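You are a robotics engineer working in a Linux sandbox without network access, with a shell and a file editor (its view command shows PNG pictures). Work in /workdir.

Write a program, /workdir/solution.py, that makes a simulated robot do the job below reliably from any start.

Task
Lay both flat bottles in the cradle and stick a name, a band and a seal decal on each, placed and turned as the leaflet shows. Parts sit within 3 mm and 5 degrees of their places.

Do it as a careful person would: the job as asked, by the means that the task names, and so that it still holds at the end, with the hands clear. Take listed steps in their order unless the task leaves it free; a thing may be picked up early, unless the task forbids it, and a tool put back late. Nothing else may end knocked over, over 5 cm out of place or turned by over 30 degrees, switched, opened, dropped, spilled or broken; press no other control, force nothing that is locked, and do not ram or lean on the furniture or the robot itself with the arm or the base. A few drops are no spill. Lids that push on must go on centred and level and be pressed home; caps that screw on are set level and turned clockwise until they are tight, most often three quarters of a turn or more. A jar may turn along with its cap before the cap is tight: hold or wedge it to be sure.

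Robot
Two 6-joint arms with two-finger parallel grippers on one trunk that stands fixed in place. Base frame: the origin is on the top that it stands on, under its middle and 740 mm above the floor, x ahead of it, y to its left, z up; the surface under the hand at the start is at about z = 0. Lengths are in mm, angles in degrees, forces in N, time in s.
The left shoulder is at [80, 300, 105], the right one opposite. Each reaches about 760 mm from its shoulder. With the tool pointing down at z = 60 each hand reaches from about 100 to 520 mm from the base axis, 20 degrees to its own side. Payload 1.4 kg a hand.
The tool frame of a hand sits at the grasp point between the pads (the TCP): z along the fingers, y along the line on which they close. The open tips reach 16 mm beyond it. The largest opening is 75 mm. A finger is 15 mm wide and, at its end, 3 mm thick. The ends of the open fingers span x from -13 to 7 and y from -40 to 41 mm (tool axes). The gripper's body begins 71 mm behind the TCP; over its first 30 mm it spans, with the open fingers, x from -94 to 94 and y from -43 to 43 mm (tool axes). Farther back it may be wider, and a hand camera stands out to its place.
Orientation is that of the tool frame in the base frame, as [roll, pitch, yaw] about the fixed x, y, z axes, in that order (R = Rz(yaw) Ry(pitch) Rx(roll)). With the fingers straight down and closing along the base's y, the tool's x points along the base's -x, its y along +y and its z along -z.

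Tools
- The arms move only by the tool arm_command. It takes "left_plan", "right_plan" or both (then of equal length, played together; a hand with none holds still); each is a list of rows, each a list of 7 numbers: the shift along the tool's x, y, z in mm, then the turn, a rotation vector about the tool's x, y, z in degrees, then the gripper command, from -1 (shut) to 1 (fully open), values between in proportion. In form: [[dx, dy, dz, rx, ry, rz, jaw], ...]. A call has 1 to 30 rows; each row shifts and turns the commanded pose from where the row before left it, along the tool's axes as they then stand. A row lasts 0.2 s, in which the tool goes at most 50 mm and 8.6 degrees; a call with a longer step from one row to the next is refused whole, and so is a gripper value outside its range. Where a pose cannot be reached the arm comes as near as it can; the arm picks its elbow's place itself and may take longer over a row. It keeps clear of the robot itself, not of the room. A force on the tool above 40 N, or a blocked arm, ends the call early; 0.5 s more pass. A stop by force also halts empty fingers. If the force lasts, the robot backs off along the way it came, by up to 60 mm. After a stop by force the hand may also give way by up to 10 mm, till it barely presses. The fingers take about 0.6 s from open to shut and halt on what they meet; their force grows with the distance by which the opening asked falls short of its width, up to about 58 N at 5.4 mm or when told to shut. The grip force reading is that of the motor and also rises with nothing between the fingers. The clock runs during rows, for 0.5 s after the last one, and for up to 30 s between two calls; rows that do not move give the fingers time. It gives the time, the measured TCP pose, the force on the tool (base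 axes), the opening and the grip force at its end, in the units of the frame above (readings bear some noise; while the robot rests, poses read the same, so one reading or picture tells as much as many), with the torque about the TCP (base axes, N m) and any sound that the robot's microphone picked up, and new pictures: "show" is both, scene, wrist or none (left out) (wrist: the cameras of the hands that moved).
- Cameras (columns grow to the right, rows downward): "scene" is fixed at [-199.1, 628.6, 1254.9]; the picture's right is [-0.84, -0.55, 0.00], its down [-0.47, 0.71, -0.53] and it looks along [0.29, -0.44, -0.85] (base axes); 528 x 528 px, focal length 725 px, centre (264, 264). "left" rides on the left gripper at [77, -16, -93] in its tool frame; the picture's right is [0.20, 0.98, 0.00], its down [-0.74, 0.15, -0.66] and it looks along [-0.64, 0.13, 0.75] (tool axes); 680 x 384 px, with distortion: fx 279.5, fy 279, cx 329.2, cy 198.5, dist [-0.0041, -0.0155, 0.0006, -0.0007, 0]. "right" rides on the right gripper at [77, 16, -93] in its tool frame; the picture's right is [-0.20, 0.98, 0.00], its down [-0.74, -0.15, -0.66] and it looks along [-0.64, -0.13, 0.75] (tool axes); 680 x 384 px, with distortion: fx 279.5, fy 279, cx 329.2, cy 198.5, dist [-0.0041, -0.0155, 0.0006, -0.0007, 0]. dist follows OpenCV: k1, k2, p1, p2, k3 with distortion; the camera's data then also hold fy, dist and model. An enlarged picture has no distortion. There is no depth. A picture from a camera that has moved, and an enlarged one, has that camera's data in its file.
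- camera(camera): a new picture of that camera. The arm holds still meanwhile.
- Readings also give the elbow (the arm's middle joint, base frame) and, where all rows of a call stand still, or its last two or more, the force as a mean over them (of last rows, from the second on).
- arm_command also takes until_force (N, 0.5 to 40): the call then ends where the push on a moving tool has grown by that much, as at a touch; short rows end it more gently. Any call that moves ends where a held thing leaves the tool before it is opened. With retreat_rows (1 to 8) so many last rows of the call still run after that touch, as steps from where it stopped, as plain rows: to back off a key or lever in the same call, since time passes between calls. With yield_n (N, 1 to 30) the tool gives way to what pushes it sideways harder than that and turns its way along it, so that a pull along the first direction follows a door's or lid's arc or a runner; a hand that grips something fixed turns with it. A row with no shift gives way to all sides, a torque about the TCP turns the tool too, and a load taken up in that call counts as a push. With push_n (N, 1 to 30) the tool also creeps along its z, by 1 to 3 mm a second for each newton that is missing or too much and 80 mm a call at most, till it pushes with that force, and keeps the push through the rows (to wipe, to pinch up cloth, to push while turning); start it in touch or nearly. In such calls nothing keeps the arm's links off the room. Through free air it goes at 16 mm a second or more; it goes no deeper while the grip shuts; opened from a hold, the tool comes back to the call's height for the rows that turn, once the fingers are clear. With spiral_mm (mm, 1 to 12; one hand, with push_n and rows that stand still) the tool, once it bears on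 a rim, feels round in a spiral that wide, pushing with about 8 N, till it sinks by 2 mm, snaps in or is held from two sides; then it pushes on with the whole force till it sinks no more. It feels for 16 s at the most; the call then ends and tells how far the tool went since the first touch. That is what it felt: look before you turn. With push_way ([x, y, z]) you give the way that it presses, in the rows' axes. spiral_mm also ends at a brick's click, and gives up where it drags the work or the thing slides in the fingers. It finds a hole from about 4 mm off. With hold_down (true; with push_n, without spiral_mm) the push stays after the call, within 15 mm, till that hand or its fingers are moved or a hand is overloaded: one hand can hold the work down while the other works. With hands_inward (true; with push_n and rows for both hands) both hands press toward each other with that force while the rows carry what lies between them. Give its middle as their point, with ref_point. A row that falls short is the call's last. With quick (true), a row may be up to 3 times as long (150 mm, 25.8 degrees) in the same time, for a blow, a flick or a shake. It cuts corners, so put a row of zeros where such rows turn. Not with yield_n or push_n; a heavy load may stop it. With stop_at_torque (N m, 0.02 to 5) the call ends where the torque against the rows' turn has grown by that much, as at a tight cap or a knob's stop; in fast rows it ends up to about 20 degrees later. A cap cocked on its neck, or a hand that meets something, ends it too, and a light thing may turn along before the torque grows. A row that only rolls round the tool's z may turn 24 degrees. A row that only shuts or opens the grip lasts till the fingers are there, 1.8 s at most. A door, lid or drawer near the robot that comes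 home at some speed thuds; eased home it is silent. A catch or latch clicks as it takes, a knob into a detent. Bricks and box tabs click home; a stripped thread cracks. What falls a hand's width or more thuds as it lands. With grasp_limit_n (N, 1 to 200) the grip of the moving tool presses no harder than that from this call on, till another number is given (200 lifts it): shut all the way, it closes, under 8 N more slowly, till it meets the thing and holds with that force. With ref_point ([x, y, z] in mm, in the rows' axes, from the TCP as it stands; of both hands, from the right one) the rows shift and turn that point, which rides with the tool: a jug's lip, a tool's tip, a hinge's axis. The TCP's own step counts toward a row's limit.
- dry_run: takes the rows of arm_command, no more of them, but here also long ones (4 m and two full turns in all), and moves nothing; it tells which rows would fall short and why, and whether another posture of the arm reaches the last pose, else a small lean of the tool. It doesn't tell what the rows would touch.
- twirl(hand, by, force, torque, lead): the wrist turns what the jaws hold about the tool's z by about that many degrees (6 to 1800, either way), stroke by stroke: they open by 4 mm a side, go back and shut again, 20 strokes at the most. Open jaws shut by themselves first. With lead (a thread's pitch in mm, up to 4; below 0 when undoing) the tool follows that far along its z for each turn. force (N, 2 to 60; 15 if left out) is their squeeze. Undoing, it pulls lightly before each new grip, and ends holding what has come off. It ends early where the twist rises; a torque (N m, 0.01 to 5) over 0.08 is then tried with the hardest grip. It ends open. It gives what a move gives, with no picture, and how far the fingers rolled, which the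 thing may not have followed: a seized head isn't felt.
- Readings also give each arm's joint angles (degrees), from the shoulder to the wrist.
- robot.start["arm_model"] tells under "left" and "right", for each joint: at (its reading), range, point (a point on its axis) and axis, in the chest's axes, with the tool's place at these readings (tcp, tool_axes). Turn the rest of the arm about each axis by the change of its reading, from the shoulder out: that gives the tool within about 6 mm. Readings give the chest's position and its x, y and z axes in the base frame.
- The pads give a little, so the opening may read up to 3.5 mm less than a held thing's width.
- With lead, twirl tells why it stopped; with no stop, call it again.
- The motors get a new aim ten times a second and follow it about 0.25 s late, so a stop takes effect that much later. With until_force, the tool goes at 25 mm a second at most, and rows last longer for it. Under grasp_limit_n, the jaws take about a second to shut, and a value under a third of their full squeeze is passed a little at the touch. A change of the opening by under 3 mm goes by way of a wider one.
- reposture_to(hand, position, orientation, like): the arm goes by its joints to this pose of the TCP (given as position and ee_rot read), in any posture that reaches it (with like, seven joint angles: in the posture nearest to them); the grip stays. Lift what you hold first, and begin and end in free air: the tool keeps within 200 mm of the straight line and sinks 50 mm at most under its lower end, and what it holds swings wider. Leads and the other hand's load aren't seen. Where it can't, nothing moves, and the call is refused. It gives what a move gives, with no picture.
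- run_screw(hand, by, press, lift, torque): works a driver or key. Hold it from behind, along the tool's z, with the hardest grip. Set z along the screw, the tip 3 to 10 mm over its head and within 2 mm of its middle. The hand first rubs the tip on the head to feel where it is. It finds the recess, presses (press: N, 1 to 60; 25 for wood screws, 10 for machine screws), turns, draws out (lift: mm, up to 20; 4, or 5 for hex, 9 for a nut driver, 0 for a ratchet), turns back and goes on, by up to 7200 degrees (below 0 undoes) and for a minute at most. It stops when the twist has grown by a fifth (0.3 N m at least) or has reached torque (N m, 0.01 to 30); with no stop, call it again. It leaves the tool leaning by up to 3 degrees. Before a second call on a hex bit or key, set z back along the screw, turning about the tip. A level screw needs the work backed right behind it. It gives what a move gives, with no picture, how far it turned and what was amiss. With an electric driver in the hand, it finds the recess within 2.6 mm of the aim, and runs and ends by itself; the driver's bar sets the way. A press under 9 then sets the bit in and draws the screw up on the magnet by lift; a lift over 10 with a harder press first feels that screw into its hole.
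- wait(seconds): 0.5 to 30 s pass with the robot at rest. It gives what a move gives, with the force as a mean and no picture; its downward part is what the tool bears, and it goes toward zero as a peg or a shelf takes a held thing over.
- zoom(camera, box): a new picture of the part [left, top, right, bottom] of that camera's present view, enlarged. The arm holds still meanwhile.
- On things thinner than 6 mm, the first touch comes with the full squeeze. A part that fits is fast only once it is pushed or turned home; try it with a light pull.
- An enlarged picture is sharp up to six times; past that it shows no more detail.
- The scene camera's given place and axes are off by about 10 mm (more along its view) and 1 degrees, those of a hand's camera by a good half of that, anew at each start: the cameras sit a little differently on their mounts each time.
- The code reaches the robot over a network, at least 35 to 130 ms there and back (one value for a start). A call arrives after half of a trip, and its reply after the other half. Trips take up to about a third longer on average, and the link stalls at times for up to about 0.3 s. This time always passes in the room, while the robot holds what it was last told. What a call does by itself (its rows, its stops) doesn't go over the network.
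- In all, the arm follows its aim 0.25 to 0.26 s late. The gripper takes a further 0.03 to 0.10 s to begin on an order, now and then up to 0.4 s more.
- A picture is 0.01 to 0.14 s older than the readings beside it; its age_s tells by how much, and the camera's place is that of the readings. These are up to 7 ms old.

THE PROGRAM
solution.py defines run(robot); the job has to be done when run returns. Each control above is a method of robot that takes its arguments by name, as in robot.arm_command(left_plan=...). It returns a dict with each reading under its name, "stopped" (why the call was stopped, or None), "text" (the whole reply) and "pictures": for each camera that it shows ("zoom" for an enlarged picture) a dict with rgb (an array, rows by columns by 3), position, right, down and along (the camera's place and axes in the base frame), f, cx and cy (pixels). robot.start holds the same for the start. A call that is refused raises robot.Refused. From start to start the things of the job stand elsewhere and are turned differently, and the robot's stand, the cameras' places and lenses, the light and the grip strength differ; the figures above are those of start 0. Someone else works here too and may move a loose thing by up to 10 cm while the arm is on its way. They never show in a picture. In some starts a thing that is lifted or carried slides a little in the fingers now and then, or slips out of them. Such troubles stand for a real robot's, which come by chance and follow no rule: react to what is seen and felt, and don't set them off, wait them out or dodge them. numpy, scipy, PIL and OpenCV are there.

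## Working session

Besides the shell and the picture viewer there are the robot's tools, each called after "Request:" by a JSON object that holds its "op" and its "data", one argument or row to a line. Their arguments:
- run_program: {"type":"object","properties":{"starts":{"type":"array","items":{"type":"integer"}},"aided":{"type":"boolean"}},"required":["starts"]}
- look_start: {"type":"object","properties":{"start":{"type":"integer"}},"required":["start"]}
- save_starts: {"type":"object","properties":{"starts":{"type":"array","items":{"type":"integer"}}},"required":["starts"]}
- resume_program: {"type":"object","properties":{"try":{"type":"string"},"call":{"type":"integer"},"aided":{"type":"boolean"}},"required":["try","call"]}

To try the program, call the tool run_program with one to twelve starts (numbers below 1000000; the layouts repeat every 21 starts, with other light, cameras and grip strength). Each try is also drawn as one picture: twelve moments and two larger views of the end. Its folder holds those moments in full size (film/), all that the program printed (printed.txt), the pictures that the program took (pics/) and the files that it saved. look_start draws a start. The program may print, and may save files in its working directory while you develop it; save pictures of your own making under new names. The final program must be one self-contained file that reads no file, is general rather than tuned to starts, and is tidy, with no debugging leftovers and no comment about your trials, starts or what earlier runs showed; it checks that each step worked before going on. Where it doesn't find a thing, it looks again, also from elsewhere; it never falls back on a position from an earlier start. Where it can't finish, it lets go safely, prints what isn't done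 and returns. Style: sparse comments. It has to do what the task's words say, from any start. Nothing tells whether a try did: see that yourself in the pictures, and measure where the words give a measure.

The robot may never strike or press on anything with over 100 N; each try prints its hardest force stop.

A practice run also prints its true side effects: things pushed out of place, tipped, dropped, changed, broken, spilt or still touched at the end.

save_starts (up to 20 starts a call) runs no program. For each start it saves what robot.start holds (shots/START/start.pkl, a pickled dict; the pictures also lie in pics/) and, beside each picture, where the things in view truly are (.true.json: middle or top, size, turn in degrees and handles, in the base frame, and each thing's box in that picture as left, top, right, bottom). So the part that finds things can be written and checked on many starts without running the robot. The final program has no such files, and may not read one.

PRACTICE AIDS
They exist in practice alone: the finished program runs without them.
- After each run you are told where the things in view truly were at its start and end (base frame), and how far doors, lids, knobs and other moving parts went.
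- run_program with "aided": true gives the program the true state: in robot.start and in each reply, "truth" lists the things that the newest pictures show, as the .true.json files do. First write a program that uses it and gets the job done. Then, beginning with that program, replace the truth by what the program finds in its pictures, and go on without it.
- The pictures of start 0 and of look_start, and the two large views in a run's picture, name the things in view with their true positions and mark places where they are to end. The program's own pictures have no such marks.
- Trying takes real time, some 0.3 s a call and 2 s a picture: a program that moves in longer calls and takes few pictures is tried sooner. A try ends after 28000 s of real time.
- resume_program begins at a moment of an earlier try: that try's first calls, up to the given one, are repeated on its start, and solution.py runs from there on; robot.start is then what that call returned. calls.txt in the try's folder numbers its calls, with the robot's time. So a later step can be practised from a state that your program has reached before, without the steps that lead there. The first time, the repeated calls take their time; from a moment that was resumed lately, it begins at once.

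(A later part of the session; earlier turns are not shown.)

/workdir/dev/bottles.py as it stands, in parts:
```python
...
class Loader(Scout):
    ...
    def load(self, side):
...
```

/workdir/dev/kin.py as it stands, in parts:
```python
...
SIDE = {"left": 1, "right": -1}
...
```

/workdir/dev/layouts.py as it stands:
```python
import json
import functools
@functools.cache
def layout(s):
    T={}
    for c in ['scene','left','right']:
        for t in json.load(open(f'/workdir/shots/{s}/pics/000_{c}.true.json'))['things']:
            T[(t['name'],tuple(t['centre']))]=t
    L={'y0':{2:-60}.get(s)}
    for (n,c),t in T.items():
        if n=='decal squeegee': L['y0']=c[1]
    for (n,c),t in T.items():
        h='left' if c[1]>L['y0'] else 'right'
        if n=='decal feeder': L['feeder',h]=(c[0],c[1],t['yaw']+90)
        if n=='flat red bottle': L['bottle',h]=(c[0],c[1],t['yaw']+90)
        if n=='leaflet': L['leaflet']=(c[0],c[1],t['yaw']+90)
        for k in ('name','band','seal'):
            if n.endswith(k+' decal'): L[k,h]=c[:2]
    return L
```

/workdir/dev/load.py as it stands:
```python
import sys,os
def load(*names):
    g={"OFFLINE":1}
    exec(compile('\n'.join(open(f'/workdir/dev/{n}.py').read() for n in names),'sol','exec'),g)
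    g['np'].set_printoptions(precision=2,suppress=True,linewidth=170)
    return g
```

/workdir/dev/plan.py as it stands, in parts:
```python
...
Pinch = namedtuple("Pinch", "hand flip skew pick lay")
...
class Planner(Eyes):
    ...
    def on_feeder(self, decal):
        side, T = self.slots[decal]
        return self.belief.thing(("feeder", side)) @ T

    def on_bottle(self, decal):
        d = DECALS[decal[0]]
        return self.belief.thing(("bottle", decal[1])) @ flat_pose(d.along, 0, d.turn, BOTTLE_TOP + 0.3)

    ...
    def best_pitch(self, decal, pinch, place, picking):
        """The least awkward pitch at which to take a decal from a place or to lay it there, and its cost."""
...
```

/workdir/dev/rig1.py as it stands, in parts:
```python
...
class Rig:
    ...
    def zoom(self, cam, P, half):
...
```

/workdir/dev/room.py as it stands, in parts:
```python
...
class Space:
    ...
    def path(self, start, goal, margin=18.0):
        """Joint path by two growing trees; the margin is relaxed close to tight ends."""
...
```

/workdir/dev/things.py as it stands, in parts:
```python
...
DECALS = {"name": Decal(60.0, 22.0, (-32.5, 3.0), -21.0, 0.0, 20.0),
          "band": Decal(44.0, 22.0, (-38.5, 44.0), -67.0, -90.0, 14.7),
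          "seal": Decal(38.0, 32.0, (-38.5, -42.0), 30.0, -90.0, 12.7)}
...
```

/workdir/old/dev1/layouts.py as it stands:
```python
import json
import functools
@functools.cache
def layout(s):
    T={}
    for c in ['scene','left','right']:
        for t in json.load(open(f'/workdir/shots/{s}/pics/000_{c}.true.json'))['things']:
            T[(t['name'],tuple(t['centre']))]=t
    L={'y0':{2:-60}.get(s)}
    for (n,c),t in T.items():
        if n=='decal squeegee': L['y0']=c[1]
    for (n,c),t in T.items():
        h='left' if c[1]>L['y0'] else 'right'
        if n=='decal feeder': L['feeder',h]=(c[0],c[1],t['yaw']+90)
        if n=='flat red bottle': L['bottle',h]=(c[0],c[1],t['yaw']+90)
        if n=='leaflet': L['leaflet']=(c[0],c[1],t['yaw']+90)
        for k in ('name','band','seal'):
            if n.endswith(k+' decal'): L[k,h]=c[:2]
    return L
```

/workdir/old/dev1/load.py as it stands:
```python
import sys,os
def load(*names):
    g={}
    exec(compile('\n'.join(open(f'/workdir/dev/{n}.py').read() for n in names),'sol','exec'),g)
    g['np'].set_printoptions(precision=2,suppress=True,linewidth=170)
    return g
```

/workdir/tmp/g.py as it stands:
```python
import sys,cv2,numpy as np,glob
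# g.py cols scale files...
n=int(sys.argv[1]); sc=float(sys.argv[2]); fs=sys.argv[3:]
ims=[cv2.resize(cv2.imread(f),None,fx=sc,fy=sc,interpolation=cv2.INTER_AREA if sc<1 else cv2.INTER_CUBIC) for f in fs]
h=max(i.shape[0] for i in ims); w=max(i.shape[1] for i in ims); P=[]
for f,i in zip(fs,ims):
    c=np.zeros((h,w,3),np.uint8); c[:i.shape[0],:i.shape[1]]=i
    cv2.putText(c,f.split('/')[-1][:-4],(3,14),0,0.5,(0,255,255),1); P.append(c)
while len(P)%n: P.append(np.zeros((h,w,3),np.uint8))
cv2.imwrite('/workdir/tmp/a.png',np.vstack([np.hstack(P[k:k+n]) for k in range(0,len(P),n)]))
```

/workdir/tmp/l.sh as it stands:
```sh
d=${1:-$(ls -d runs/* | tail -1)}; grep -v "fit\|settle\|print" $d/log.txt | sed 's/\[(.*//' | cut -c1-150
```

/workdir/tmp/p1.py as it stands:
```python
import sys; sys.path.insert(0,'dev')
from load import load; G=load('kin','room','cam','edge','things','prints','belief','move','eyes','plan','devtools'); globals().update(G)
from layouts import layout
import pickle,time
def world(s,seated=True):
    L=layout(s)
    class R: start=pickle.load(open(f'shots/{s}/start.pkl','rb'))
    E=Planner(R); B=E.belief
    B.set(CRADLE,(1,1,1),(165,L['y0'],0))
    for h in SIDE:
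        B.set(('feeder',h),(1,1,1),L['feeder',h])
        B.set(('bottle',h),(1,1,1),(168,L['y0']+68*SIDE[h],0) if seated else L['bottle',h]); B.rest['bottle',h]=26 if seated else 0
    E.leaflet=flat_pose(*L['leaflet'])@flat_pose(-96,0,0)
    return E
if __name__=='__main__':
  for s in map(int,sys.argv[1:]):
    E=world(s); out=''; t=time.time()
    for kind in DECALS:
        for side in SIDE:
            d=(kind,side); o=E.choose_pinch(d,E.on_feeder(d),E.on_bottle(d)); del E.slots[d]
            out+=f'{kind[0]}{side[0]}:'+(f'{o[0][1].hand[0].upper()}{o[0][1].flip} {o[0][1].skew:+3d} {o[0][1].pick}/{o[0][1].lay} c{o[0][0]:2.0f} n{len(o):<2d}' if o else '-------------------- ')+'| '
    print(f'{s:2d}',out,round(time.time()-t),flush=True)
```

```bash
cd /workdir && sh tmp/l.sh | head -150; ls runs/054_start4/ov/*spy*
```

```text
142 measure ('name', 'left') 0.98 [0.12 0.02 0.11] 2.0 
142 ('name', 'left') (np.float64(14.166291164759112), Pinch(hand='left', flip=0, skew=0, pick=70, lay=60))
158 spy ready ([198, 182, 81], -94.0, 0) gap 25.1 tip [182.8 186.8  84.4] F [-1.0, -0.1, -0.7]
161 spy shut ([205, 180, 85], -95.0, 1) gap 0.0 tip [183.3 185.3  86.7] F [0.3, 0.0, -0.2]
161 stand [-2.34 11.37] 11.48520644318653
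163 spy peeled ([202, 182, 119], -94.0, 71) gap 0.0 tip [194.1 186.9 139.1] F [0.4, 0.0, -1.0]
164 measure ('name', 'left') 0.2 [0. 0. 0.] 0.0 
179 measure ('name', 'left') 0.88 [1.39 0.87 0.32] -0.3 
188 measure ('name', 'left') 0.87 [ 1.45  0.9  -0.07] 0.3 
196 measure ('name', 'left') 0.88 [0.72 0.19 0.46] -0.4 
196 let go [-6.56  0.28 10.45] 7.7 23 10
197 spy down ([154, 9, 69], -90.0, 0) gap 0.0 tip [133.2  11.8  70.7] F [0.9, 0.1, 0.0]
201 spy open ([151, 9, 66], -90.0, 0) gap 10.0 tip [131.9  11.3  67.2] F [-0.1, 1.1, 0.7]
204 spy off ([149, 9, 60], -90.0, 0) gap 10.0 tip [121.3  11.2  65.8] F [-0.1, 0.8, -0.8]
206 spy end ([149, 9, 60], -90.0, 0) gap 10.0 tip [117.   11.4  85.3] F [-0.1, -0.3, -1.9]
206 dab left [ 0. -0. -1.] [1.   0.01 0.  ]
210 measure ('name', 'left') 0.92 [1.56 0.68 0.51] 2.0 
212   bear [1.0, -1.4, 13.8] [-0.7 -0.4 -0.7  0.   0.1 -0. ]
215   bear [0.2, 0.7, 13.1] [-1.3 -0.6 -1.1  0.   0.1 -0.2]
218   bear [0.4, -2.1, 15.0] [-0.7 -0.7 -1.5 -0.   0.1 -0. ]
221   bear [0.7, -1.4, 14.5] [ 0.1 -0.  -1.   0.1  0.1  0. ]
224   bear [-0.1, 0.1, 12.9] [-0.1 -0.3 -1.   0.1  0.  -0.1]
227 CHECKPOINT nameleft 227 t 344.4
230 measure ('name', 'right') 0.92 [-0.06 -0.12 -0.04] 2.0 
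230 ('name', 'right') (np.float64(7.544351450280971), Pinch(hand='right', flip=1, skew=0, pick=50, lay=65))
243 spy ready ([271, -224, 81], -97.0, 10) gap 11.1 tip [ 254.1 -217.2   85.2] F [-1.4, 0.6, -1.1]
246 spy shut ([274, -224, 83], -96.0, 1) gap 0.0 tip [ 255.6 -217.3   86.5] F [-0.2, 0.3, 0.8]
246 stand [-4.79 11.17] 11.635845653611225
248 spy peeled ([272, -224, 113], -96.0, 51) gap 0.0 tip [ 261.5 -218.4  132.6] F [0.3, -0.5, 0.3]
249 measure ('name', 'right') 0.17 [0. 0. 0.] 0.0 
264 measure ('name', 'right') 0.82 [3.87 0.09 0.31] -0.2 
272 measure ('name', 'right') 0.83 [ 1.36 -0.98  0.07] -0.9 
280 measure ('name', 'right') 0.86 [ 1.69 -2.38  0.26] -0.1 
289 measure ('name', 'right') 0.87 [ 0.9  -1.47 -0.2 ] 0.0 
297 measure ('name', 'right') 0.87 [ 0.68 -1.25  0.09] -0.1 
297 let go [-6.85  0.85 13.36] 5.0 16 10
298 spy down ([153, -128, 69], -90.0, 0) gap 0.0 tip [ 134.  -124.6   73.7] F [-0.8, -1.4, 3.9]
302 spy open ([149, -128, 67], -90.0, 14) gap 10.3 tip [ 131.4 -125.1   70.2] F [0.0, -0.4, 0.6]
305 spy off ([148, -128, 60], -90.0, 0) gap 10.3 tip [ 123.4 -124.9   64.3] F [0.2, -0.7, -0.1]
307 spy end ([148, -128, 60], -90.0, 0) gap 10.3 tip [ 119.4 -123.9   86.8] F [0.3, 0.1, -1.5]
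307 dab right [-0.  0. -1.] [-1.   -0.01  0.  ]
311 measure ('name', 'right') 0.89 [ 1.67 -0.83 -0.35] 2.0 
313   bear [0.0, 0.6, 16.3] [-0.7  0.4 -0.3  0.   0.3 -0. ]
316   bear [0.0, 0.7, 15.0] [-0.9  0.1 -0.7  0.1  0.4 -0.1]
319   bear [0.0, 0.1, 14.5] [-0.8  0.5 -0.5  0.1  0.4 -0. ]
322   bear [0.5, 0.9, 16.1] [-1.2  0.3 -0.4 -0.   0.3 -0. ]
325   bear [0.3, 0.5, 14.3] [-0.8  0.6 -0.3 -0.   0.2  0. ]
328 CHECKPOINT nameright 328 t 496.1
331 measure ('band', 'left') 0.97 [ 0.19 -0.01 -0.05] 2.0 
331 ('band', 'left') (9.76, Pinch(hand='left', flip=0, skew=0, pick=70, lay=50))
351 spy ready ([195, 223, 78], -4.0, 0) gap 25.1 tip [185.1 227.5  78.1] F [0.1, 0.6, -0.4]
354 spy shut ([203, 222, 75], -4.0, 0) gap 0.8 tip [185.6 226.5  77.6] F [0.2, -0.9, -0.2]
354 stand [0.65 2.28] 1.91789448667812
356 spy peeled ([203, 222, 75], -4.0, 0) gap 0.8 tip [194.4 228.6 119.8] F [-1.4, -0.2, -0.8]
357 measure ('band', 'left') 0.97 [9.76 1.12 0.46] 2.0 
357 TROUBLE ('band', 'left') the decal stayed on the feeder
360 measure ('band', 'left') 0.96 [9.11 0.22 0.31] 2.0 
360 ('band', 'left') (5.86, Pinch(hand='left', flip=0, skew=0, pick=65, lay=50))
373 spy ready ([204, 222, 80], -4.0, 6) gap 19.7 tip [193.4 227.7  81.3] F [-0.2, -0.3, -0.6]
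376 spy shut ([216, 220, 75], -5.0, 0) gap 0.0 tip [193.2 226.9  81.7] F [0.6, -0.1, 0.2]
376 stand [-0.72  6.36] 6.0697988443697914
378 spy peeled ([216, 220, 75], -5.0, 0) gap 0.0 tip [200.4 226.9 123.9] F [0.9, 0.4, -0.1]
379 measure ('band', 'left') 0.94 [13.57 -1.97 -1.05] 2.0 
379 TROUBLE ('band', 'left') the decal stayed on the feeder
382 measure ('band', 'left') 0.45 [-6.47 -1.87 -1.04] 2.0 
385 measure ('band', 'left') 0.96 [13.25 -2.2  -0.86] 2.0 
385 TROUBLE ('band', 'left') no hand can carry it there
386 CHECKPOINT bandleft 386 t 579.3
390 measure ('band', 'right') 0.91 [-0.18 -0.21 -0.13] 2.0 
390 ('band', 'right') (8.41, Pinch(hand='left', flip=0, skew=-15, pick=50, lay=50))
413 spy ready ([266, -183, 78], -7.0, 0) gap 13.0 tip [ 256.9 -177.3   80.3] F [-0.1, -0.3, -0.3]
416 spy shut ([268, -184, 81], -7.0, 1) gap 0.3 tip [ 257.8 -176.2   81.1] F [-0.3, 0.9, 0.5]
416 stand [-3.62  5.81] 6.775187443909509
418 spy peeled ([267, -184, 110], -7.0, 51) gap 0.3 tip [ 261.1 -177.1  121.1] F [-0.7, 1.8, -0.6]
419 measure ('band', 'right') 0.16 [0. 0. 0.] 0.0 
437 measure ('band', 'right') 0.75 [ 2.48 -3.41 -0.51] -1.5 
449 measure ('band', 'right') 0.77 [-1.39  1.93  0.05] 0.9 
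452 measure ('band', 'right') 0.74 [ 0.69 -0.   -0.08] -1.8 
452 let go [-6.91  2.46  4.98] 6.4 32 9
453 spy down ([103, -128, 66], -90.0, 3) gap 0.3 tip [ 106.3 -111.3   65.3] F [0.3, 1.2, 1.5]
457 spy open ([103, -129, 66], -90.0, 1) gap 8.9 tip [ 106.5 -115.3   68.2] F [-0.1, 1.4, 0.0]
460 spy off ([103, -127, 63], -90.0, 5) gap 8.9 tip [ 105.6 -104.6   65.3] F [0.3, -0.6, 0.9]
462 spy end ([103, -127, 63], -90.0, 5) gap 8.9 tip [ 106.  -100.9   86.4] F [-0.3, -0.5, -0.8]
462 dab left [ 0.   -0.21 -0.98] [-0.01  0.98 -0.21]
466 measure ('band', 'right') 0.65 [-0.22  3.24 -3.39] 2.0 
468   bear [0.1, -0.6, 13.7] [ 0.3  3.  -3.6  0.9 -0.4 -0.2]
471   bear [0.8, 0.4, 11.1] [ 0.   3.6 -4.   1.  -0.4 -0.2]
474   bear [-0.4, 0.3, 11.4] [-0.3  3.5 -3.6  1.  -0.3 -0.2]
477   bear [0.2, -1.5, 14.7] [-0.2  2.  -2.6  0.6 -0.4 -0.2]
480   bear [-0.9, -1.1, 13.7] [-0.2  1.9 -2.4  0.6 -0.2 -0.3]
483 CHECKPOINT bandright 483 t 713.5
486 measure ('seal', 'left') 0.99 [-0.17  0.11 -0.04] 2.0 
486 ('seal', 'left') (5.41, Pinch(hand='left', flip=0, skew=15, pick=50, lay=50))
502 spy ready ([188, 138, 79], -4.0, 0) gap 13.0 tip [178.  142.   80.1] F [-1.4, 0.0, 0.2]
505 spy shut ([190, 138, 80], -4.0, 0) gap 0.5 tip [177.7 140.9  78.2] F [-1.6, -0.7, -0.4]
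505 stand [-2.49  2.89] 3.812823376817148
507 spy peeled ([188, 138, 104], -4.0, 51) gap 0.5 tip [181.2 141.8 111.3] F [-0.8, -0.7, -0.4]
508 measure ('seal', 'left') 0.16 [0. 0. 0.] 0.0 
526 measure ('seal', 'left') 0.65 [-0.2   2.29 -0.26] -0.2 
536 measure ('seal', 'left') 0.64 [ 0.37  0.01 -0.04] 0.7 
536 let go [-3.11 -1.82  3.27] 8.2 45 9
537 spy down ([199, 6, 65], -90.0, 1) gap 0.5 tip [197.8  21.3  63.6] F [-0.2, -1.1, 0.8]
541 spy open ([199, 6, 65], -90.0, 2) gap 10.0 tip [197.6  17.6  66.2] F [-0.5, 0.7, 0.1]
544 spy off ([199, 8, 61], -90.0, 3) gap 10.0 tip [197.7  31.6  65.8] F [-0.9, -0.9, -0.3]
546 spy end ([199, 8, 61], -90.0, 3) gap 10.0 tip [197.5  33.8  88.3] F [-0.2, -0.1, 0.8]
546 dab left [ 0.  0. -1.] [-0.01  1.    0.  ]
550 measure ('seal', 'left') 0.86 [ 0.25  0.88 -1.14] 2.0 
552   bear [0.7, -0.8, 13.2] [ 0.6  0.6 -1.8  0.3 -0.3 -0.2]
555   bear [0.5, -0.6, 14.4] [ 1.1  0.4 -1.3  0.2 -0.3 -0. ]
558   bear [0.4, -2.0, 14.8] [ 0.2  0.5 -1.3  0.2 -0.2 -0.1]
561   bear [-0.9, -1.2, 14.0] [ 0.3  1.4 -3.   0.6 -0.3 -0.1]
564   bear [0.5, -1.2, 14.7] [ 0.4  0.6 -1.3  0.3 -0.3 -0.1]
567 CHECKPOINT sealleft 567 t 831.8
570 measure ('seal', 'right') 0.97 [-0.12 -0.17  0.02] 2.0 
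570 ('seal', 'right') (25.763984271574945, Pinch(hand='right', flip=0, skew=30, pick=55, lay=70))
586 spy ready ([255, -269, 77], -7.0, 0) gap 17.0 tip [ 251.2 -262.6   79.2] F [-1.2, -0.6, -0.7]
589 spy shut ([258, -269, 81], -7.0, 1) gap 0.0 tip [ 250.5 -263.1   79.6] F [-1.4, 0.8, 0.7]
589 stand [-2.56  4.33] 5.020876100322313
591 spy peeled ([257, -269, 105], -6.0, 56) gap 0.0 tip [ 254.5 -263.1  114.4] F [0.2, 0.2, -0.7]
592 measure ('seal', 'right') 0.12 [0. 0. 0.] 0.0 
606 measure ('seal', 'right') 0.78 [ 1.71 -0.93 -1.13] -0.2 
615 measure ('seal', 'right') 0.8 [-0.09  0.29  0.46] 0.3 
615 let go [-2.5   0.44  5.91] 6.3 50 9
616 spy down ([199, -131, 66], -90.0, 0) gap 0.0 tip [ 201.5 -114.9   66.2] F [-0.3, 0.3, 0.0]
620 spy open ([199, -130, 66], -90.0, 0) gap 10.0 tip [ 202.1 -118.1   66.6] F [-0.4, -0.4, 2.4]
623 spy off ([199, -127, 60], -90.0, 0) gap 10.0 tip [ 202.2 -103.9   66.5] F [0.2, -1.7, 0.0]
625 spy end ([199, -127, 60], -90.0, 0) gap 10.0 tip [ 202.5 -103.2   86.2] F [0.4, 0.1, -0.4]
625 dab right [ 0.  0. -1.] [-0.01  1.    0.  ]
629 measure ('seal', 'right') 0.86 [-0.38  1.77  0.6 ] 2.0 
631   bear [0.4, 0.8, 15.0] [ 0.6 -0.1 -0.4 -0.1 -0.1  0. ]
634   bear [-0.3, 0.1, 14.2] [ 0.4 -0.3 -0.9 -0.2 -0.1 -0.1]
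637   bear [0.0, -1.3, 14.7] [ 0.4 -0.2 -0.5 -0.2 -0.1  0.1]
640   bear [-1.0, -0.1, 14.2] [ 0.4 -0.4 -0.4 -0.2 -0.1 -0. ]
643   bear [-0.5, -2.0, 14.1] [ 0.7 -0.3 -0.3 -0.2 -0.1 -0. ]
646 CHECKPOINT sealright 646 t 951.8
649 measure ('name', 'left') 0.97 [0.7  0.51 0.17] 2.0 
652 measure ('name', 'right') 0.94 [ 1.99 -0.47 -0.15] 2.0 
655 measure ('band', 'left') 0.24 [0. 0. 0.] 0.0 
658 measure ('band', 'left') 0.23 [0. 0. 0.] 0.0 
661 measure ('band', 'left') 0.24 [0. 0. 0.] 0.0 
664 measure ('band', 'right') 0.93 [-0.06  2.78 -0.16] 2.0 
667 measure ('seal', 'left') 0.99 [ 0.58 -0.22  0.28] 2.0 
670 measure ('seal', 'right') 0.97 [-0.41  0.63  0.64] 2.0 
runs/054_start4/ov/158spy_ready.jpg
runs/054_start4/ov/161spy_shut.jpg
runs/054_start4/ov/163spy_peeled.jpg
runs/054_start4/ov/197spy_down.jpg
runs/054_start4/ov/201spy_open.jpg
runs/054_start4/ov/204spy_off.jpg
runs/054_start4/ov/206spy_end.jpg
runs/054_start4/ov/243spy_ready.jpg
runs/054_start4/ov/246spy_shut.jpg
runs/054_start4/ov/248spy_peeled.jpg
runs/054_start4/ov/298spy_down.jpg
runs/054_start4/ov/302spy_open.jpg
runs/054_start4/ov/305spy_off.jpg
runs/054_start4/ov/307spy_end.jpg
runs/054_start4/ov/351spy_ready.jpg
runs/054_start4/ov/354spy_shut.jpg
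runs/054_start4/ov/356spy_peeled.jpg
runs/054_start4/ov/373spy_ready.jpg
runs/054_start4/ov/376spy_shut.jpg
runs/054_start4/ov/378spy_peeled.jpg
runs/054_start4/ov/413spy_ready.jpg
runs/054_start4/ov/416spy_shut.jpg
runs/054_start4/ov/418spy_peeled.jpg
runs/054_start4/ov/453spy_down.jpg
runs/054_start4/ov/457spy_open.jpg
runs/054_start4/ov/460spy_off.jpg
runs/054_start4/ov/462spy_end.jpg
runs/054_start4/ov/502spy_ready.jpg
runs/054_start4/ov/505spy_shut.jpg
runs/054_start4/ov/507spy_peeled.jpg
runs/054_start4/ov/537spy_down.jpg
runs/054_start4/ov/541spy_open.jpg
runs/054_start4/ov/544spy_off.jpg
runs/054_start4/ov/546spy_end.jpg
runs/054_start4/ov/586spy_ready.jpg
runs/054_start4/ov/589spy_shut.jpg
runs/054_start4/ov/591spy_peeled.jpg
runs/054_start4/ov/616spy_down.jpg
runs/054_start4/ov/620spy_open.jpg
runs/054_start4/ov/623spy_off.jpg
runs/054_start4/ov/625spy_end.jpg
```

View /workdir/runs/054_start4/film.png

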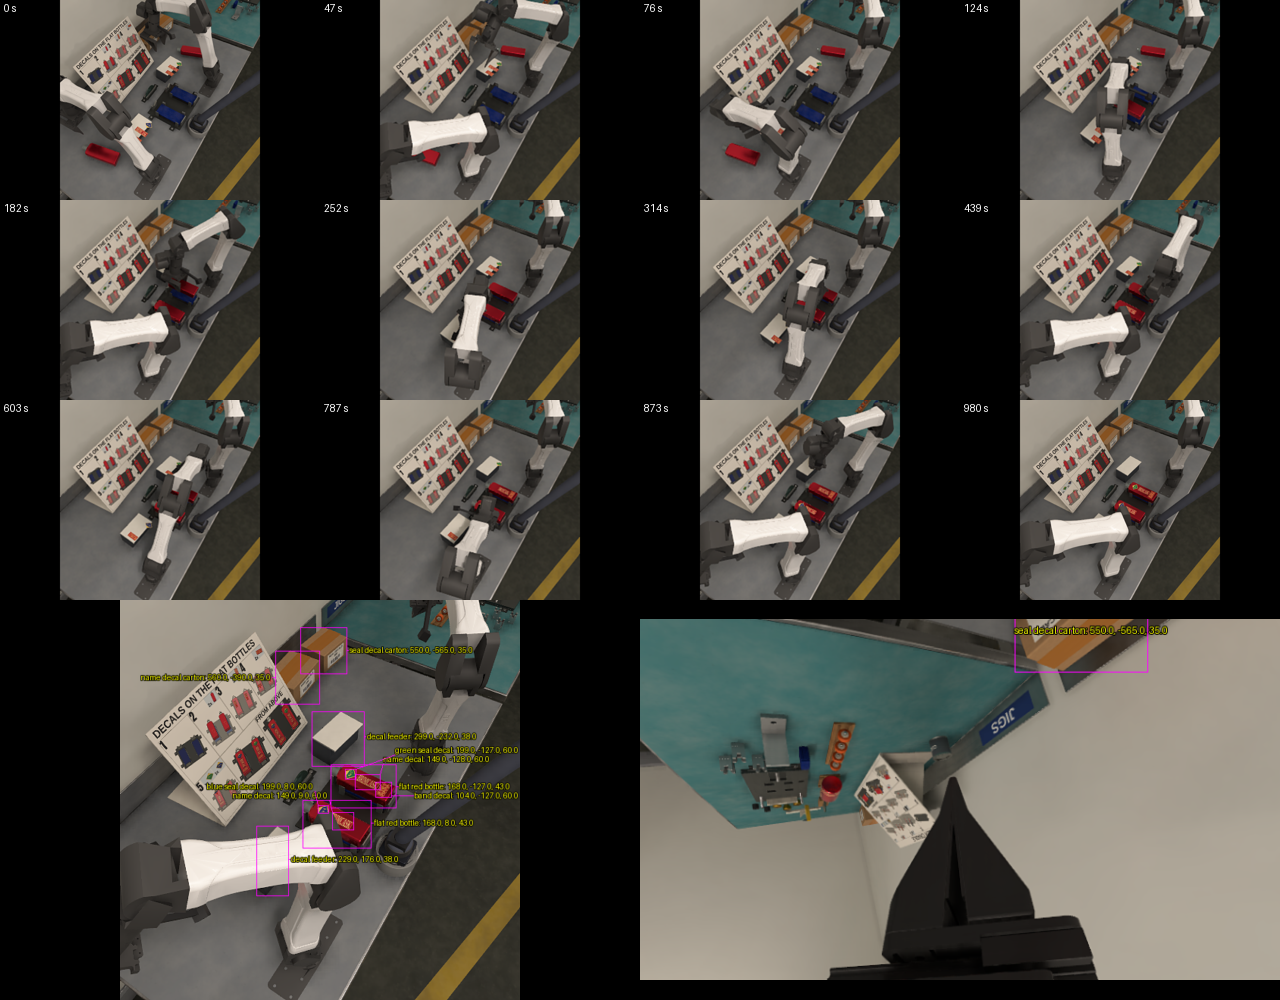

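```bash
cd /workdir/runs/054_start4/ov && python /workdir/tmp/g.py 3 0.62 158spy* 161spy* 163spy* 351spy* 354spy* 356spy* 373spy* 376spy* 378spy* 413spy* 416spy* 418spy*; cd ..; sed -n '/^331/,/^379/p' log.txt | cut -c1-220
```

```text
331 measure ('band', 'left') 0.97 [ 0.19 -0.01 -0.05] 2.0 [('band decal', [194.0, 223.0, 75.0], -4.0, 0), ('band decal', [266.0, -183.0, 75.0], -7.0, 0)]
331 ('band', 'left') (9.76, Pinch(hand='left', flip=0, skew=0, pick=70, lay=50))
335   fit {('cradle',): [11, 23], ('feeder', 'left'): [127, 152], ('bottle', 'left'): [1, 1]} 0.4
336   settle 0 [ 0.7 -0.3 -0.1  0.4 -0.4 -0.3]
337   fit {('cradle',): [11, 22], ('feeder', 'left'): [119, 145]} 1.2
339   settle 1 [-0.5 -0.6  0.3 -0.   0.2 -0.6]
340   fit {('cradle',): [9, 22], ('feeder', 'left'): [89, 135]} 2.1
345   settle 4 [-0.1 -0.7  0.1  0.4  0.1 -0.2]
350   settle 4 [ 0.4 -0.1  0.3 -0.2 -0.5  0.3]
351 spy ready ([195, 223, 78], -4.0, 0) gap 25.1 tip [185.1 227.5  78.1] F [0.1, 0.6, -0.4]
354 spy shut ([203, 222, 75], -4.0, 0) gap 0.8 tip [185.6 226.5  77.6] F [0.2, -0.9, -0.2]
354 stand [0.65 2.28] 1.91789448667812
356 spy peeled ([203, 222, 75], -4.0, 0) gap 0.8 tip [194.4 228.6 119.8] F [-1.4, -0.2, -0.8]
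357 measure ('band', 'left') 0.97 [9.76 1.12 0.46] 2.0 [('band decal', [203.0, 222.0, 75.0], -4.0, 0), ('band decal', [266.0, -183.0, 75.0], -7.0, 0)]
357 TROUBLE ('band', 'left') the decal stayed on the feeder
359   fit {('feeder', 'left'): [139, 224]} 1.7
360 measure ('band', 'left') 0.96 [9.11 0.22 0.31] 2.0 [('band decal', [203.0, 222.0, 75.0], -4.0, 0), ('band decal', [266.0, -183.0, 75.0], -7.0, 0)]
360 ('band', 'left') (5.86, Pinch(hand='left', flip=0, skew=0, pick=65, lay=50))
363   fit {('cradle',): [18, 41], ('feeder', 'left'): [118, 137], ('bottle', 'left'): [10, 10]} 1.4
364   settle 0 [ 0.6  0.4  0.8  0.3 -0.   0.1]
365   fit {('cradle',): [13, 27], ('feeder', 'left'): [115, 143], ('bottle', 'left'): [1, 2]} 0.8
366   settle 0 [ 0.9 -0.4  0.2 -0.1 -0.1 -0.1]
367   fit {('cradle',): [10, 26], ('feeder', 'left'): [94, 138], ('bottle', 'left'): [2, 3]} 0.9
369   settle 1 [-0.1 -0.4  0.1  0.1  0.3 -0.2]
372   settle 2 [-0.2 -0.6 -0.8  0.6  0.3 -0. ]
373 spy ready ([204, 222, 80], -4.0, 6) gap 19.7 tip [193.4 227.7  81.3] F [-0.2, -0.3, -0.6]
376 spy shut ([216, 220, 75], -5.0, 0) gap 0.0 tip [193.2 226.9  81.7] F [0.6, -0.1, 0.2]
376 stand [-0.72  6.36] 6.0697988443697914
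378 spy peeled ([216, 220, 75], -5.0, 0) gap 0.0 tip [200.4 226.9 123.9] F [0.9, 0.4, -0.1]
379 measure ('band', 'left') 0.94 [13.57 -1.97 -1.05] 2.0 [('band decal', [216.0, 220.0, 75.0], -5.0, 0), ('band decal', [266.0, -183.0, 75.0], -7.0, 0)]
```

View /workdir/tmp/a.png

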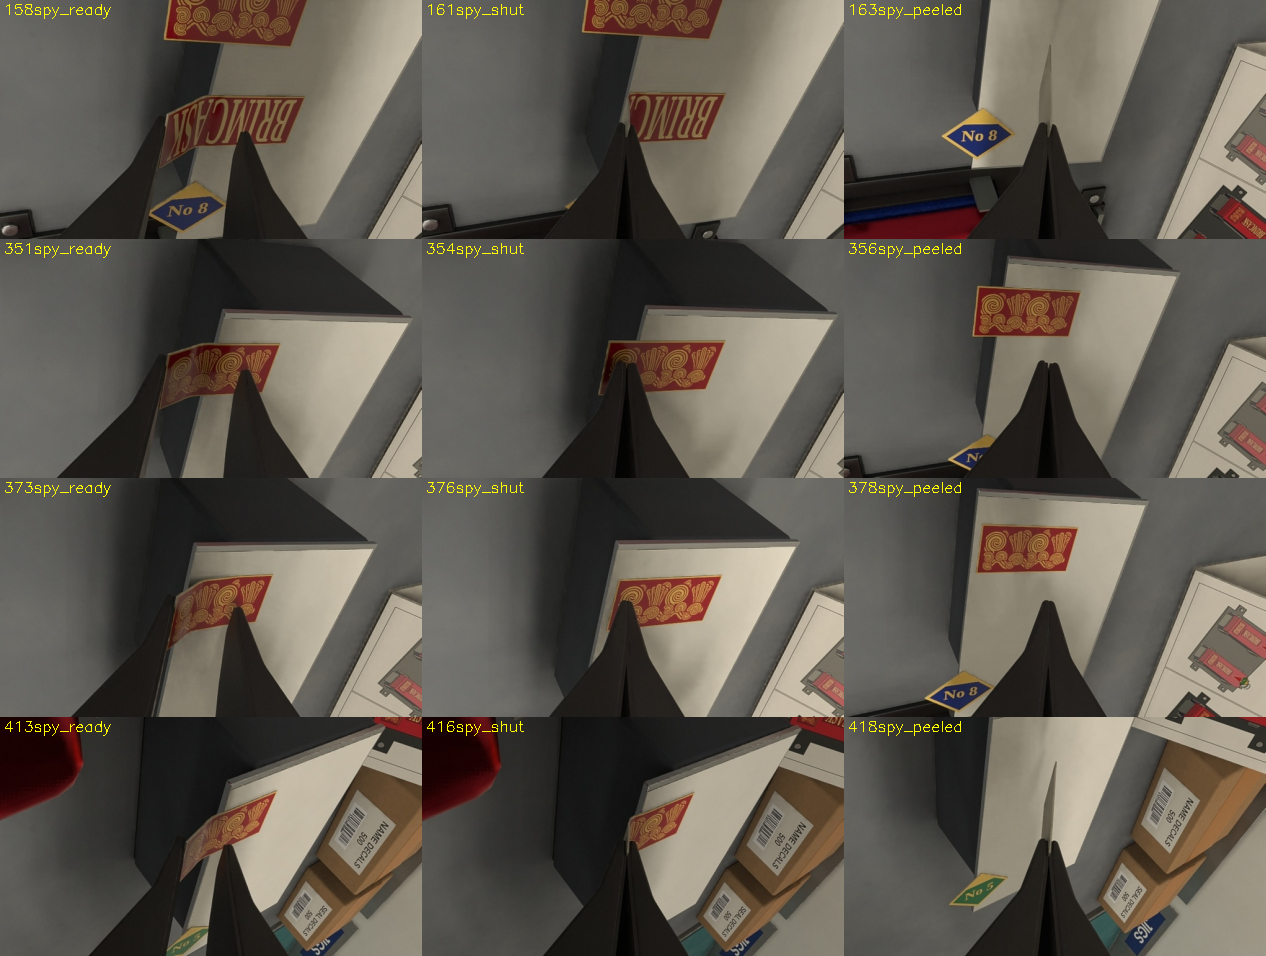

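```bash
cd /workdir/runs/054_start4/ov && ls 43* 44* 45* 46*; python /workdir/tmp/g.py 3 0.62 436.jpg 448.jpg 451.jpg 453spy* 457spy* 460spy* 462spy* 465.jpg 663.jpg; cd ..; sed -n '/^419/,/^466/p' log.txt | cut -c1-220; ls pics | sed -n 1,5p
```

```text
436.jpg
437match.jpg
439.jpg
448.jpg
449match.jpg
451.jpg
452match.jpg
453spy_down.jpg
457spy_open.jpg
460spy_off.jpg
462spy_end.jpg
465.jpg
466match.jpg
419 measure ('band', 'right') 0.16 [0. 0. 0.] 0.0 [('band decal', [216.0, 220.0, 75.0], -5.0, 0), ('band decal', [267.0, -184.0, 110.0], -7.0, 51)]
421   fit {('bottle', 'right'): [38, 59]} 1.2
422   settle 0 [-0.5  0.5 -0.1 -0.3 -0.2 -0.1]
423   fit {('bottle', 'right'): [59, 60]} 1.5
425   settle 1 [ 1.3 -0.1 -0.5  0.2  0.   0.2]
427   fit {('bottle', 'right'): [56, 56]} 0.4
433   settle 6 [-0.1 -0.2  0.8 -0.1  0.2  0.2]
436   fit {('bottle', 'right'): [54, 56]} 0.5
437 measure ('band', 'right') 0.75 [ 2.48 -3.41 -0.51] -1.5 [('band decal', [216.0, 220.0, 75.0], -5.0, 0), ('band decal', [100.0, -130.0, 66.0], -90.0, 2)]
439   fit {('bottle', 'right'): [55, 56]} 0.6
445   settle 6 [-1.   0.5  0.8 -0.2  0.3 -0.2]
448   fit {('bottle', 'right'): [54, 56]} 0.3
449 measure ('band', 'right') 0.77 [-1.39  1.93  0.05] 0.9 [('band decal', [216.0, 220.0, 75.0], -5.0, 0), ('band decal', [103.0, -128.0, 66.0], -90.0, 1)]
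451   fit {('bottle', 'right'): [55, 55]} 0.0
452 measure ('band', 'right') 0.74 [ 0.69 -0.   -0.08] -1.8 [('band decal', [216.0, 220.0, 75.0], -5.0, 0), ('band decal', [103.0, -128.0, 66.0], -90.0, 3)]
452 let go [-6.91  2.46  4.98] 6.4 32 9
453 spy down ([103, -128, 66], -90.0, 3) gap 0.3 tip [ 106.3 -111.3   65.3] F [0.3, 1.2, 1.5]
457 spy open ([103, -129, 66], -90.0, 1) gap 8.9 tip [ 106.5 -115.3   68.2] F [-0.1, 1.4, 0.0]
460 spy off ([103, -127, 63], -90.0, 5) gap 8.9 tip [ 105.6 -104.6   65.3] F [0.3, -0.6, 0.9]
462 spy end ([103, -127, 63], -90.0, 5) gap 8.9 tip [ 106.  -100.9   86.4] F [-0.3, -0.5, -0.8]
462 dab left [ 0.   -0.21 -0.98] [-0.01  0.98 -0.21]
465   fit {('cradle',): [107, 131], ('feeder', 'left'): [24, 40], ('feeder', 'right'): [46, 64], ('bottle', 'left'): [61, 73], ('bottle', 'right'): [52, 57]} 2.3
466 measure ('band', 'right') 0.65 [-0.22  3.24 -3.39] 2.0 [('band decal', [216.0, 220.0, 75.0], -5.0, 0), ('band decal', [103.0, -127.0, 63.0], -90.0, 5)]
167_right.json
167_right.png
168_zoom.json
168_zoom.png
173_left.json
```

View /workdir/tmp/a.png

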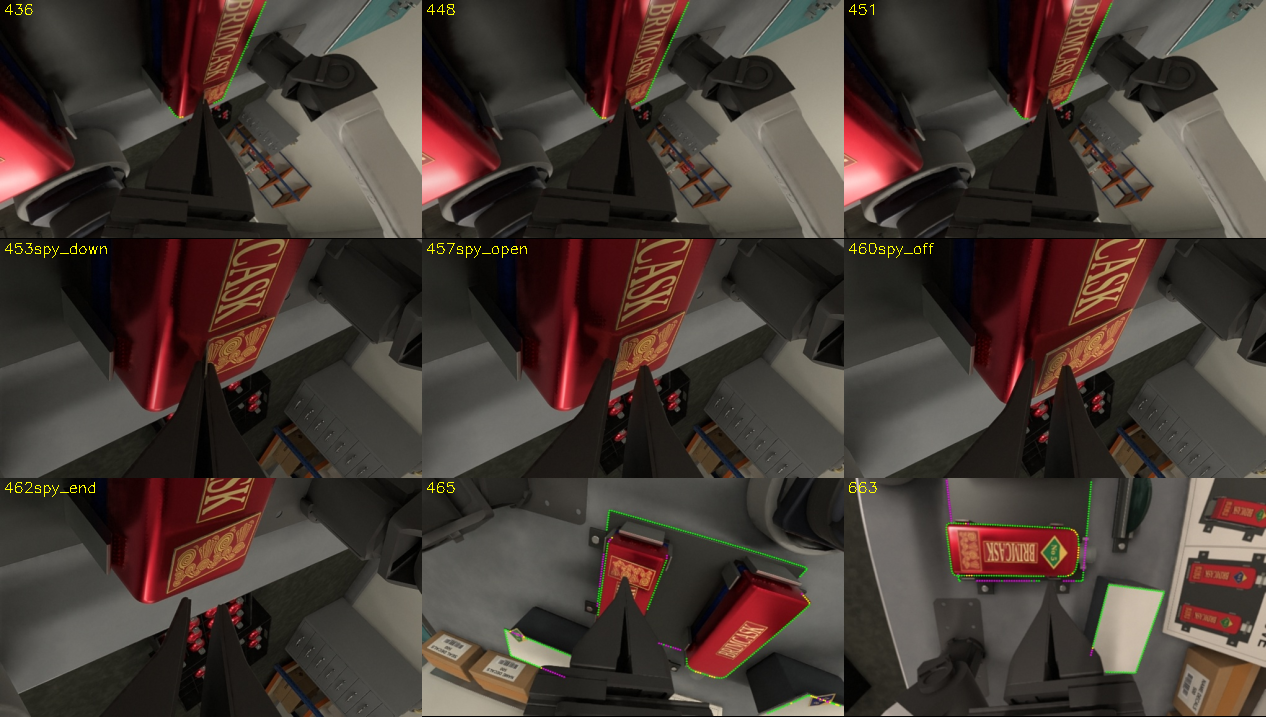

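```bash
cd /workdir && cat > tmp/p2.py <<'E'
import sys; sys.path.insert(0,'tmp')
from p1 import *
cases=[(3,'band','left'),(5,'seal','right'),(7,'name','right'),(8,'name','right'),(8,'seal','right'),(11,'name','right'),(11,'seal','right'),(9,'name','left'),(9,'band','left')]
for s,kind,side in cases[int(sys.argv[1])::2]:
    E=world(s); d=(kind,side)
    for k in DECALS:
        for sd in SIDE:
            if (k,sd)==d: break
            del E.slots[k,sd]
        else: continue
        break
    print(s,d,layout(s)['feeder',side],layout(s)['y0'])
    for h in SIDE:
        for flip in (0,1):
            a=b=''
            for skew in range(-60,61,10):
                P=Pinch(h,flip,skew,0,0)
                c,p=E.best_pitch(d,P,E.on_feeder(d),True); a+='   .   ' if p is None else f' {p:2d}:{c:<3.0f}'
                c,p=E.best_pitch(d,P,E.on_bottle(d),False); b+='   .   ' if p is None else f' {p:2d}:{c:<3.0f}'
            if a.strip(' .'): print(' ',h[0],flip,'pick',a)
            if b.strip(' .'): print(' ',h[0],flip,'lay ',b)
E
python tmp/p2.py 0 > tmp/t1.txt & python tmp/p2.py 1 > tmp/t2.txt; wait; cat tmp/t1.txt tmp/t2.txt
```

```text
3 ('band', 'left') (174.0, 163.0, 9.0) -60.0
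  l 0 lay     .      .      .      .      .    50:0   50:0   40:2   30:19    .      .      .      .   
  l 1 lay     .      .    75:28  65:7   60:4   55:1   50:0   45:1   35:12    .      .      .      .   
  r 0 lay     .      .      .      .      .    90:35  85:43    .      .      .      .      .      .   
  r 1 pick    .      .      .      .      .      .      .      .    40:13  45:6   55:1   60:16    .   
  r 1 lay     .      .      .    90:46  90:39  90:35  85:34    .      .      .      .      .      .   
7 ('name', 'right') (264.0, -287.0, 37.0) -60.0
  l 0 lay     .      .      .      .      .    80:37    .      .      .      .      .      .      .   
  r 0 pick    .    75:28  75:19  70:12  65:6   60:4   60:5   60:6     .      .      .      .      .   
  r 1 pick    .      .      .      .      .    75:37    .      .      .      .      .      .      .   
  r 1 lay     .      .      .      .      .    65:9   65:11  70:27    .      .      .      .      .   
8 ('seal', 'right') (156.0, -208.0, 1.0) 40.0
  l 0 lay     .      .      .      .      .    75:26  45:1   50:0   50:0   60:4   75:34    .      .   
  l 1 lay     .      .      .    60:5   50:0   50:0   50:0   50:0   35:6     .      .      .      .   
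  r 0 lay     .      .      .      .      .    85:39  85:28  80:22  75:18  75:15  80:41    .      .   
  r 1 lay     .      .      .      .      .    90:39  85:30  80:24    .      .      .      .      .   
11 ('seal', 'right') (194.0, -183.0, -9.0) 40.0
  l 0 pick    .    60:16  50:1   35:10    .      .      .      .      .      .      .      .      .   
  l 0 lay     .      .      .      .      .    75:26  45:1   50:0   50:0   60:4   75:34    .      .   
  l 1 lay     .      .      .    60:3   50:0   50:0   50:0   50:0   35:6     .      .      .      .   
  r 0 lay     .      .      .      .      .    85:39  85:28  80:22  75:18  75:15  85:48    .      .   
  r 1 lay     .      .      .      .      .    90:39  85:30  80:24    .      .      .      .      .   
9 ('band', 'left') (158.0, 181.0, -2.0) -60.0
  l 0 lay     .      .      .      .      .    50:0   50:0   40:2   30:19    .      .      .      .   
  l 1 lay     .      .    75:28  55:4   55:1   50:0   50:0   45:0   35:15    .      .      .      .   
  r 0 lay     .      .      .      .      .    90:35  85:43    .      .      .      .      .      .   
  r 1 pick    .      .      .      .      .      .      .      .      .      .    45:15  55:2   60:8  
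  r 1 lay     .      .      .    90:46  90:39  90:35  85:34    .      .      .      .      .      .   
5 ('seal', 'right') (211.0, -250.0, 3.0) -10.0
  l 0 lay     .      .      .      .      .    35:7   50:0   50:0   50:0   60:5   80:34    .      .   
  l 1 lay     .      .      .    60:4   50:0   50:0   50:0   50:0   35:7     .      .      .      .   
  r 0 lay     .      .      .      .      .      .    80:29  80:20  75:15  70:12  85:53    .      .   
  r 1 lay     .      .      .      .      .    85:37  85:27  80:20    .      .      .      .      .   
8 ('name', 'right') (156.0, -208.0, 1.0) 40.0
  l 0 pick    .    75:29  50:10    .      .      .      .      .      .      .      .      .      .   
  l 0 lay     .      .      .      .      .    65:6   60:3     .      .      .      .      .      .   
  r 1 lay     .      .      .      .      .    55:12  65:6   65:6     .      .      .      .      .   
11 ('name', 'right') (194.0, -183.0, -9.0) 40.0
  l 0 pick    .      .    60:4   45:3   35:14  30:17    .      .      .      .      .      .      .   
  l 0 lay     .      .      .      .      .    65:6   60:3     .      .      .      .      .      .   
  r 1 lay     .      .      .      .      .    55:12  65:6   65:6     .      .      .      .      .   
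9 ('name', 'left') (158.0, 181.0, -2.0) -60.0
  l 0 lay     .      .      .      .      .    65:6   65:6     .      .      .      .      .      .   
  r 1 pick    .      .      .      .      .      .      .      .      .    45:8   55:5   75:30    .   
  r 1 lay     .      .      .      .      .      .    65:6   65:6     .      .      .      .      .   
```

```bash
cd /workdir && ls -t tmp | head -100 | tr '\n' ' '; echo; ls pics old; python - <<'E'
import json
for t in json.load(open('/workdir/shots/0/pics/000_scene.true.json'))['things']: print(t)
print([k for k in json.load(open('/workdir/shots/0/pics/000_scene.true.json'))])
E
```

```text
t1.txt t2.txt p2.py a.png exp.py exp0.py pr3.py pr2.py okbad.pkl pr.py s.sh common.py o1.txt o2.txt p1.py l.sh k.py fr5.py pj.py fr4.py fr3.py fr2.py fr.py g.py p3.py b.png b3.py b2.py bottles.pkl b1.py s2.py ov.py s1.py f1.py vp.py vpf.py d6.py d5.py d4.py flip.py d3.py up.py d2.py d1.py exp_pinch.py t5.py 008_start11_fit.pkl t4.py t3.py t2.py t1.py geo2.py geo.py km.py grid.py m3.png m2.png m1.png m0.png mont.py 
old:
decals_046.py
dev1
plan_046.py

pics:
{'name': 'flat red bottle', 'centre': [265.0, 335.0, 17.0], 'size': [58.0, 34.0, 174.0], 'yaw': -60.0, 'tilt': 90, 'foot_top_z': [0.0, 34.0], 'box': [87, 361, 184, 397]}
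{'name': 'band decal', 'centre': [239.0, 124.0, 75.0], 'size': [44.0, 22.0, 0.0], 'yaw': 30.0, 'tilt': 0, 'foot_top_z': [75.0, 76.0], 'box': [197, 279, 221, 290]}
{'name': 'name decal', 'centre': [265.0, 91.0, 75.0], 'size': [22.0, 60.0, 0.0], 'yaw': -60.0, 'tilt': 0, 'foot_top_z': [75.0, 76.0], 'box': [191, 260, 223, 271]}
{'name': 'blue seal decal', 'centre': [282.0, 49.0, 75.0], 'size': [38.0, 32.0, 0.0], 'yaw': 30.0, 'tilt': 0, 'foot_top_z': [75.0, 76.0], 'box': [202, 239, 221, 253]}
{'name': 'flat red bottle', 'centre': [325.0, -428.0, 17.0], 'size': [58.0, 34.0, 174.0], 'yaw': -90.0, 'tilt': 90, 'foot_top_z': [0.0, 34.0], 'box': [278, 83, 351, 124]}
{'name': 'band decal', 'centre': [217.0, -252.0, 75.0], 'size': [44.0, 22.0, 0.0], 'yaw': -13.0, 'tilt': 0, 'foot_top_z': [75.0, 76.0], 'box': [306, 149, 328, 166]}
{'name': 'name decal', 'centre': [213.0, -293.0, 75.0], 'size': [22.0, 60.0, 0.0], 'yaw': -103.0, 'tilt': 0, 'foot_top_z': [75.0, 76.0], 'box': [314, 135, 342, 156]}
{'name': 'green seal decal', 'centre': [197.0, -335.0, 75.0], 'size': [38.0, 32.0, 0.0], 'yaw': -13.0, 'tilt': 0, 'foot_top_z': [75.0, 76.0], 'box': [338, 131, 351, 140]}
{'name': 'decal feeder', 'centre': [244.0, -303.0, 38.0], 'size': [132.0, 81.0, 75.0], 'yaw': -103.0, 'tilt': 0, 'foot_top_z': [0.0, 75.0], 'box': [283, 111, 352, 180]}
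{'name': 'decal squeegee', 'centre': [315.0, -60.0, 30.0], 'size': [80.0, 5.0, 50.0], 'yaw': -90.0, 'tilt': 0, 'foot_top_z': [5.0, 55.0], 'box': [218, 200, 240, 232]}
{'name': 'leaflet', 'centre': [511.0, -38.0, 133.0], 'size': [420.0, 193.0, 265.0], 'yaw': -97.0, 'tilt': 0, 'foot_top_z': [0.0, 265.0], 'box': [25, 41, 244, 238]}
{'name': 'decal feeder', 'centre': [294.0, 105.0, 38.0], 'size': [132.0, 81.0, 75.0], 'yaw': -60.0, 'tilt': 0, 'foot_top_z': [0.0, 75.0], 'box': [170, 235, 213, 311]}
{'name': 'name decal carton', 'centre': [560.0, -390.0, 35.0], 'size': [160.0, 110.0, 70.0], 'yaw': -87.0, 'tilt': 0, 'foot_top_z': [0.0, 70.0], 'box': [199, 43, 255, 109]}
{'name': 'seal decal carton', 'centre': [550.0, -565.0, 35.0], 'size': [130.0, 100.0, 70.0], 'yaw': -95.0, 'tilt': 0, 'foot_top_z': [0.0, 70.0], 'box': [248, 0, 285, 62]}
['time_s', 'things']
```

```bash
cd /workdir && ls runs | head -12; ls runs/001*/pics runs/002*/pics | head -60; grep -l -i "leaflet" tmp/*.py
```

```text
002_start1
003_start8
004_start3
005_start18
006_start11
007_start11
008_start11
008_start4
009_start11
010_start4
011_start4
012_start4
runs/002_start1/pics:
000_left.json
000_left.png
000_right.json
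000_right.png
000_scene.json
000_scene.png
tmp/p1.py
tmp/s1.pyls: cannot access 'runs/001*/pics': No such file or directory
```

```bash
cd /workdir && ls runs/004_start3/pics runs/003_start8/pics runs/005_start18/pics | tr '\n' ' '; python - <<'E'
import glob,cv2,numpy as np
fs=sorted(glob.glob('/workdir/runs/00[345]*/pics/*zoom.png'))
print(len(fs))
ims=[cv2.resize(cv2.imread(f),(300,200)) for f in fs[:20]]
for im,f in zip(ims,fs): cv2.putText(im,f[14:17]+f[-13:-9],(3,15),0,0.5,(0,255,255))
while len(ims)%4: ims.append(ims[0]*0)
cv2.imwrite('/workdir/tmp/a.png',np.vstack([np.hstack(ims[i:i+4]) for i in range(0,len(ims),4)]))
E
```

```text
runs/003_start8/pics: 000_left.json 000_left.png 000_right.json 000_right.png 000_scene.json 000_scene.png 001_zoom.json 001_zoom.png 002_zoom.json 002_zoom.png 003_zoom.json 003_zoom.png 004_zoom.json 004_zoom.png 005_zoom.json 005_zoom.png 006_zoom.json 006_zoom.png 007_zoom.json 007_zoom.png 008_zoom.json 008_zoom.png 009_zoom.json 009_zoom.png 010_zoom.json 010_zoom.png  runs/004_start3/pics: 000_left.json 000_left.png 000_right.json 000_right.png 000_scene.json 000_scene.png 054_left.json 054_left.png 056_left.json 056_left.png 057_left.json 057_left.png 058_left.json 058_left.png 059_left.json 059_left.png 060_left.json 060_left.png 061_zoom.json 061_zoom.png 062_zoom.json 062_zoom.png  runs/005_start18/pics: 000_left.json 000_left.png 000_right.json 000_right.png 000_scene.json 000_scene.png 005_zoom.json 005_zoom.png 009_zoom.json 009_zoom.png 012_zoom.json 012_zoom.png 015_zoom.json 015_zoom.png 019_zoom.json 019_zoom.png 022_zoom.json 022_zoom.png 18
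```

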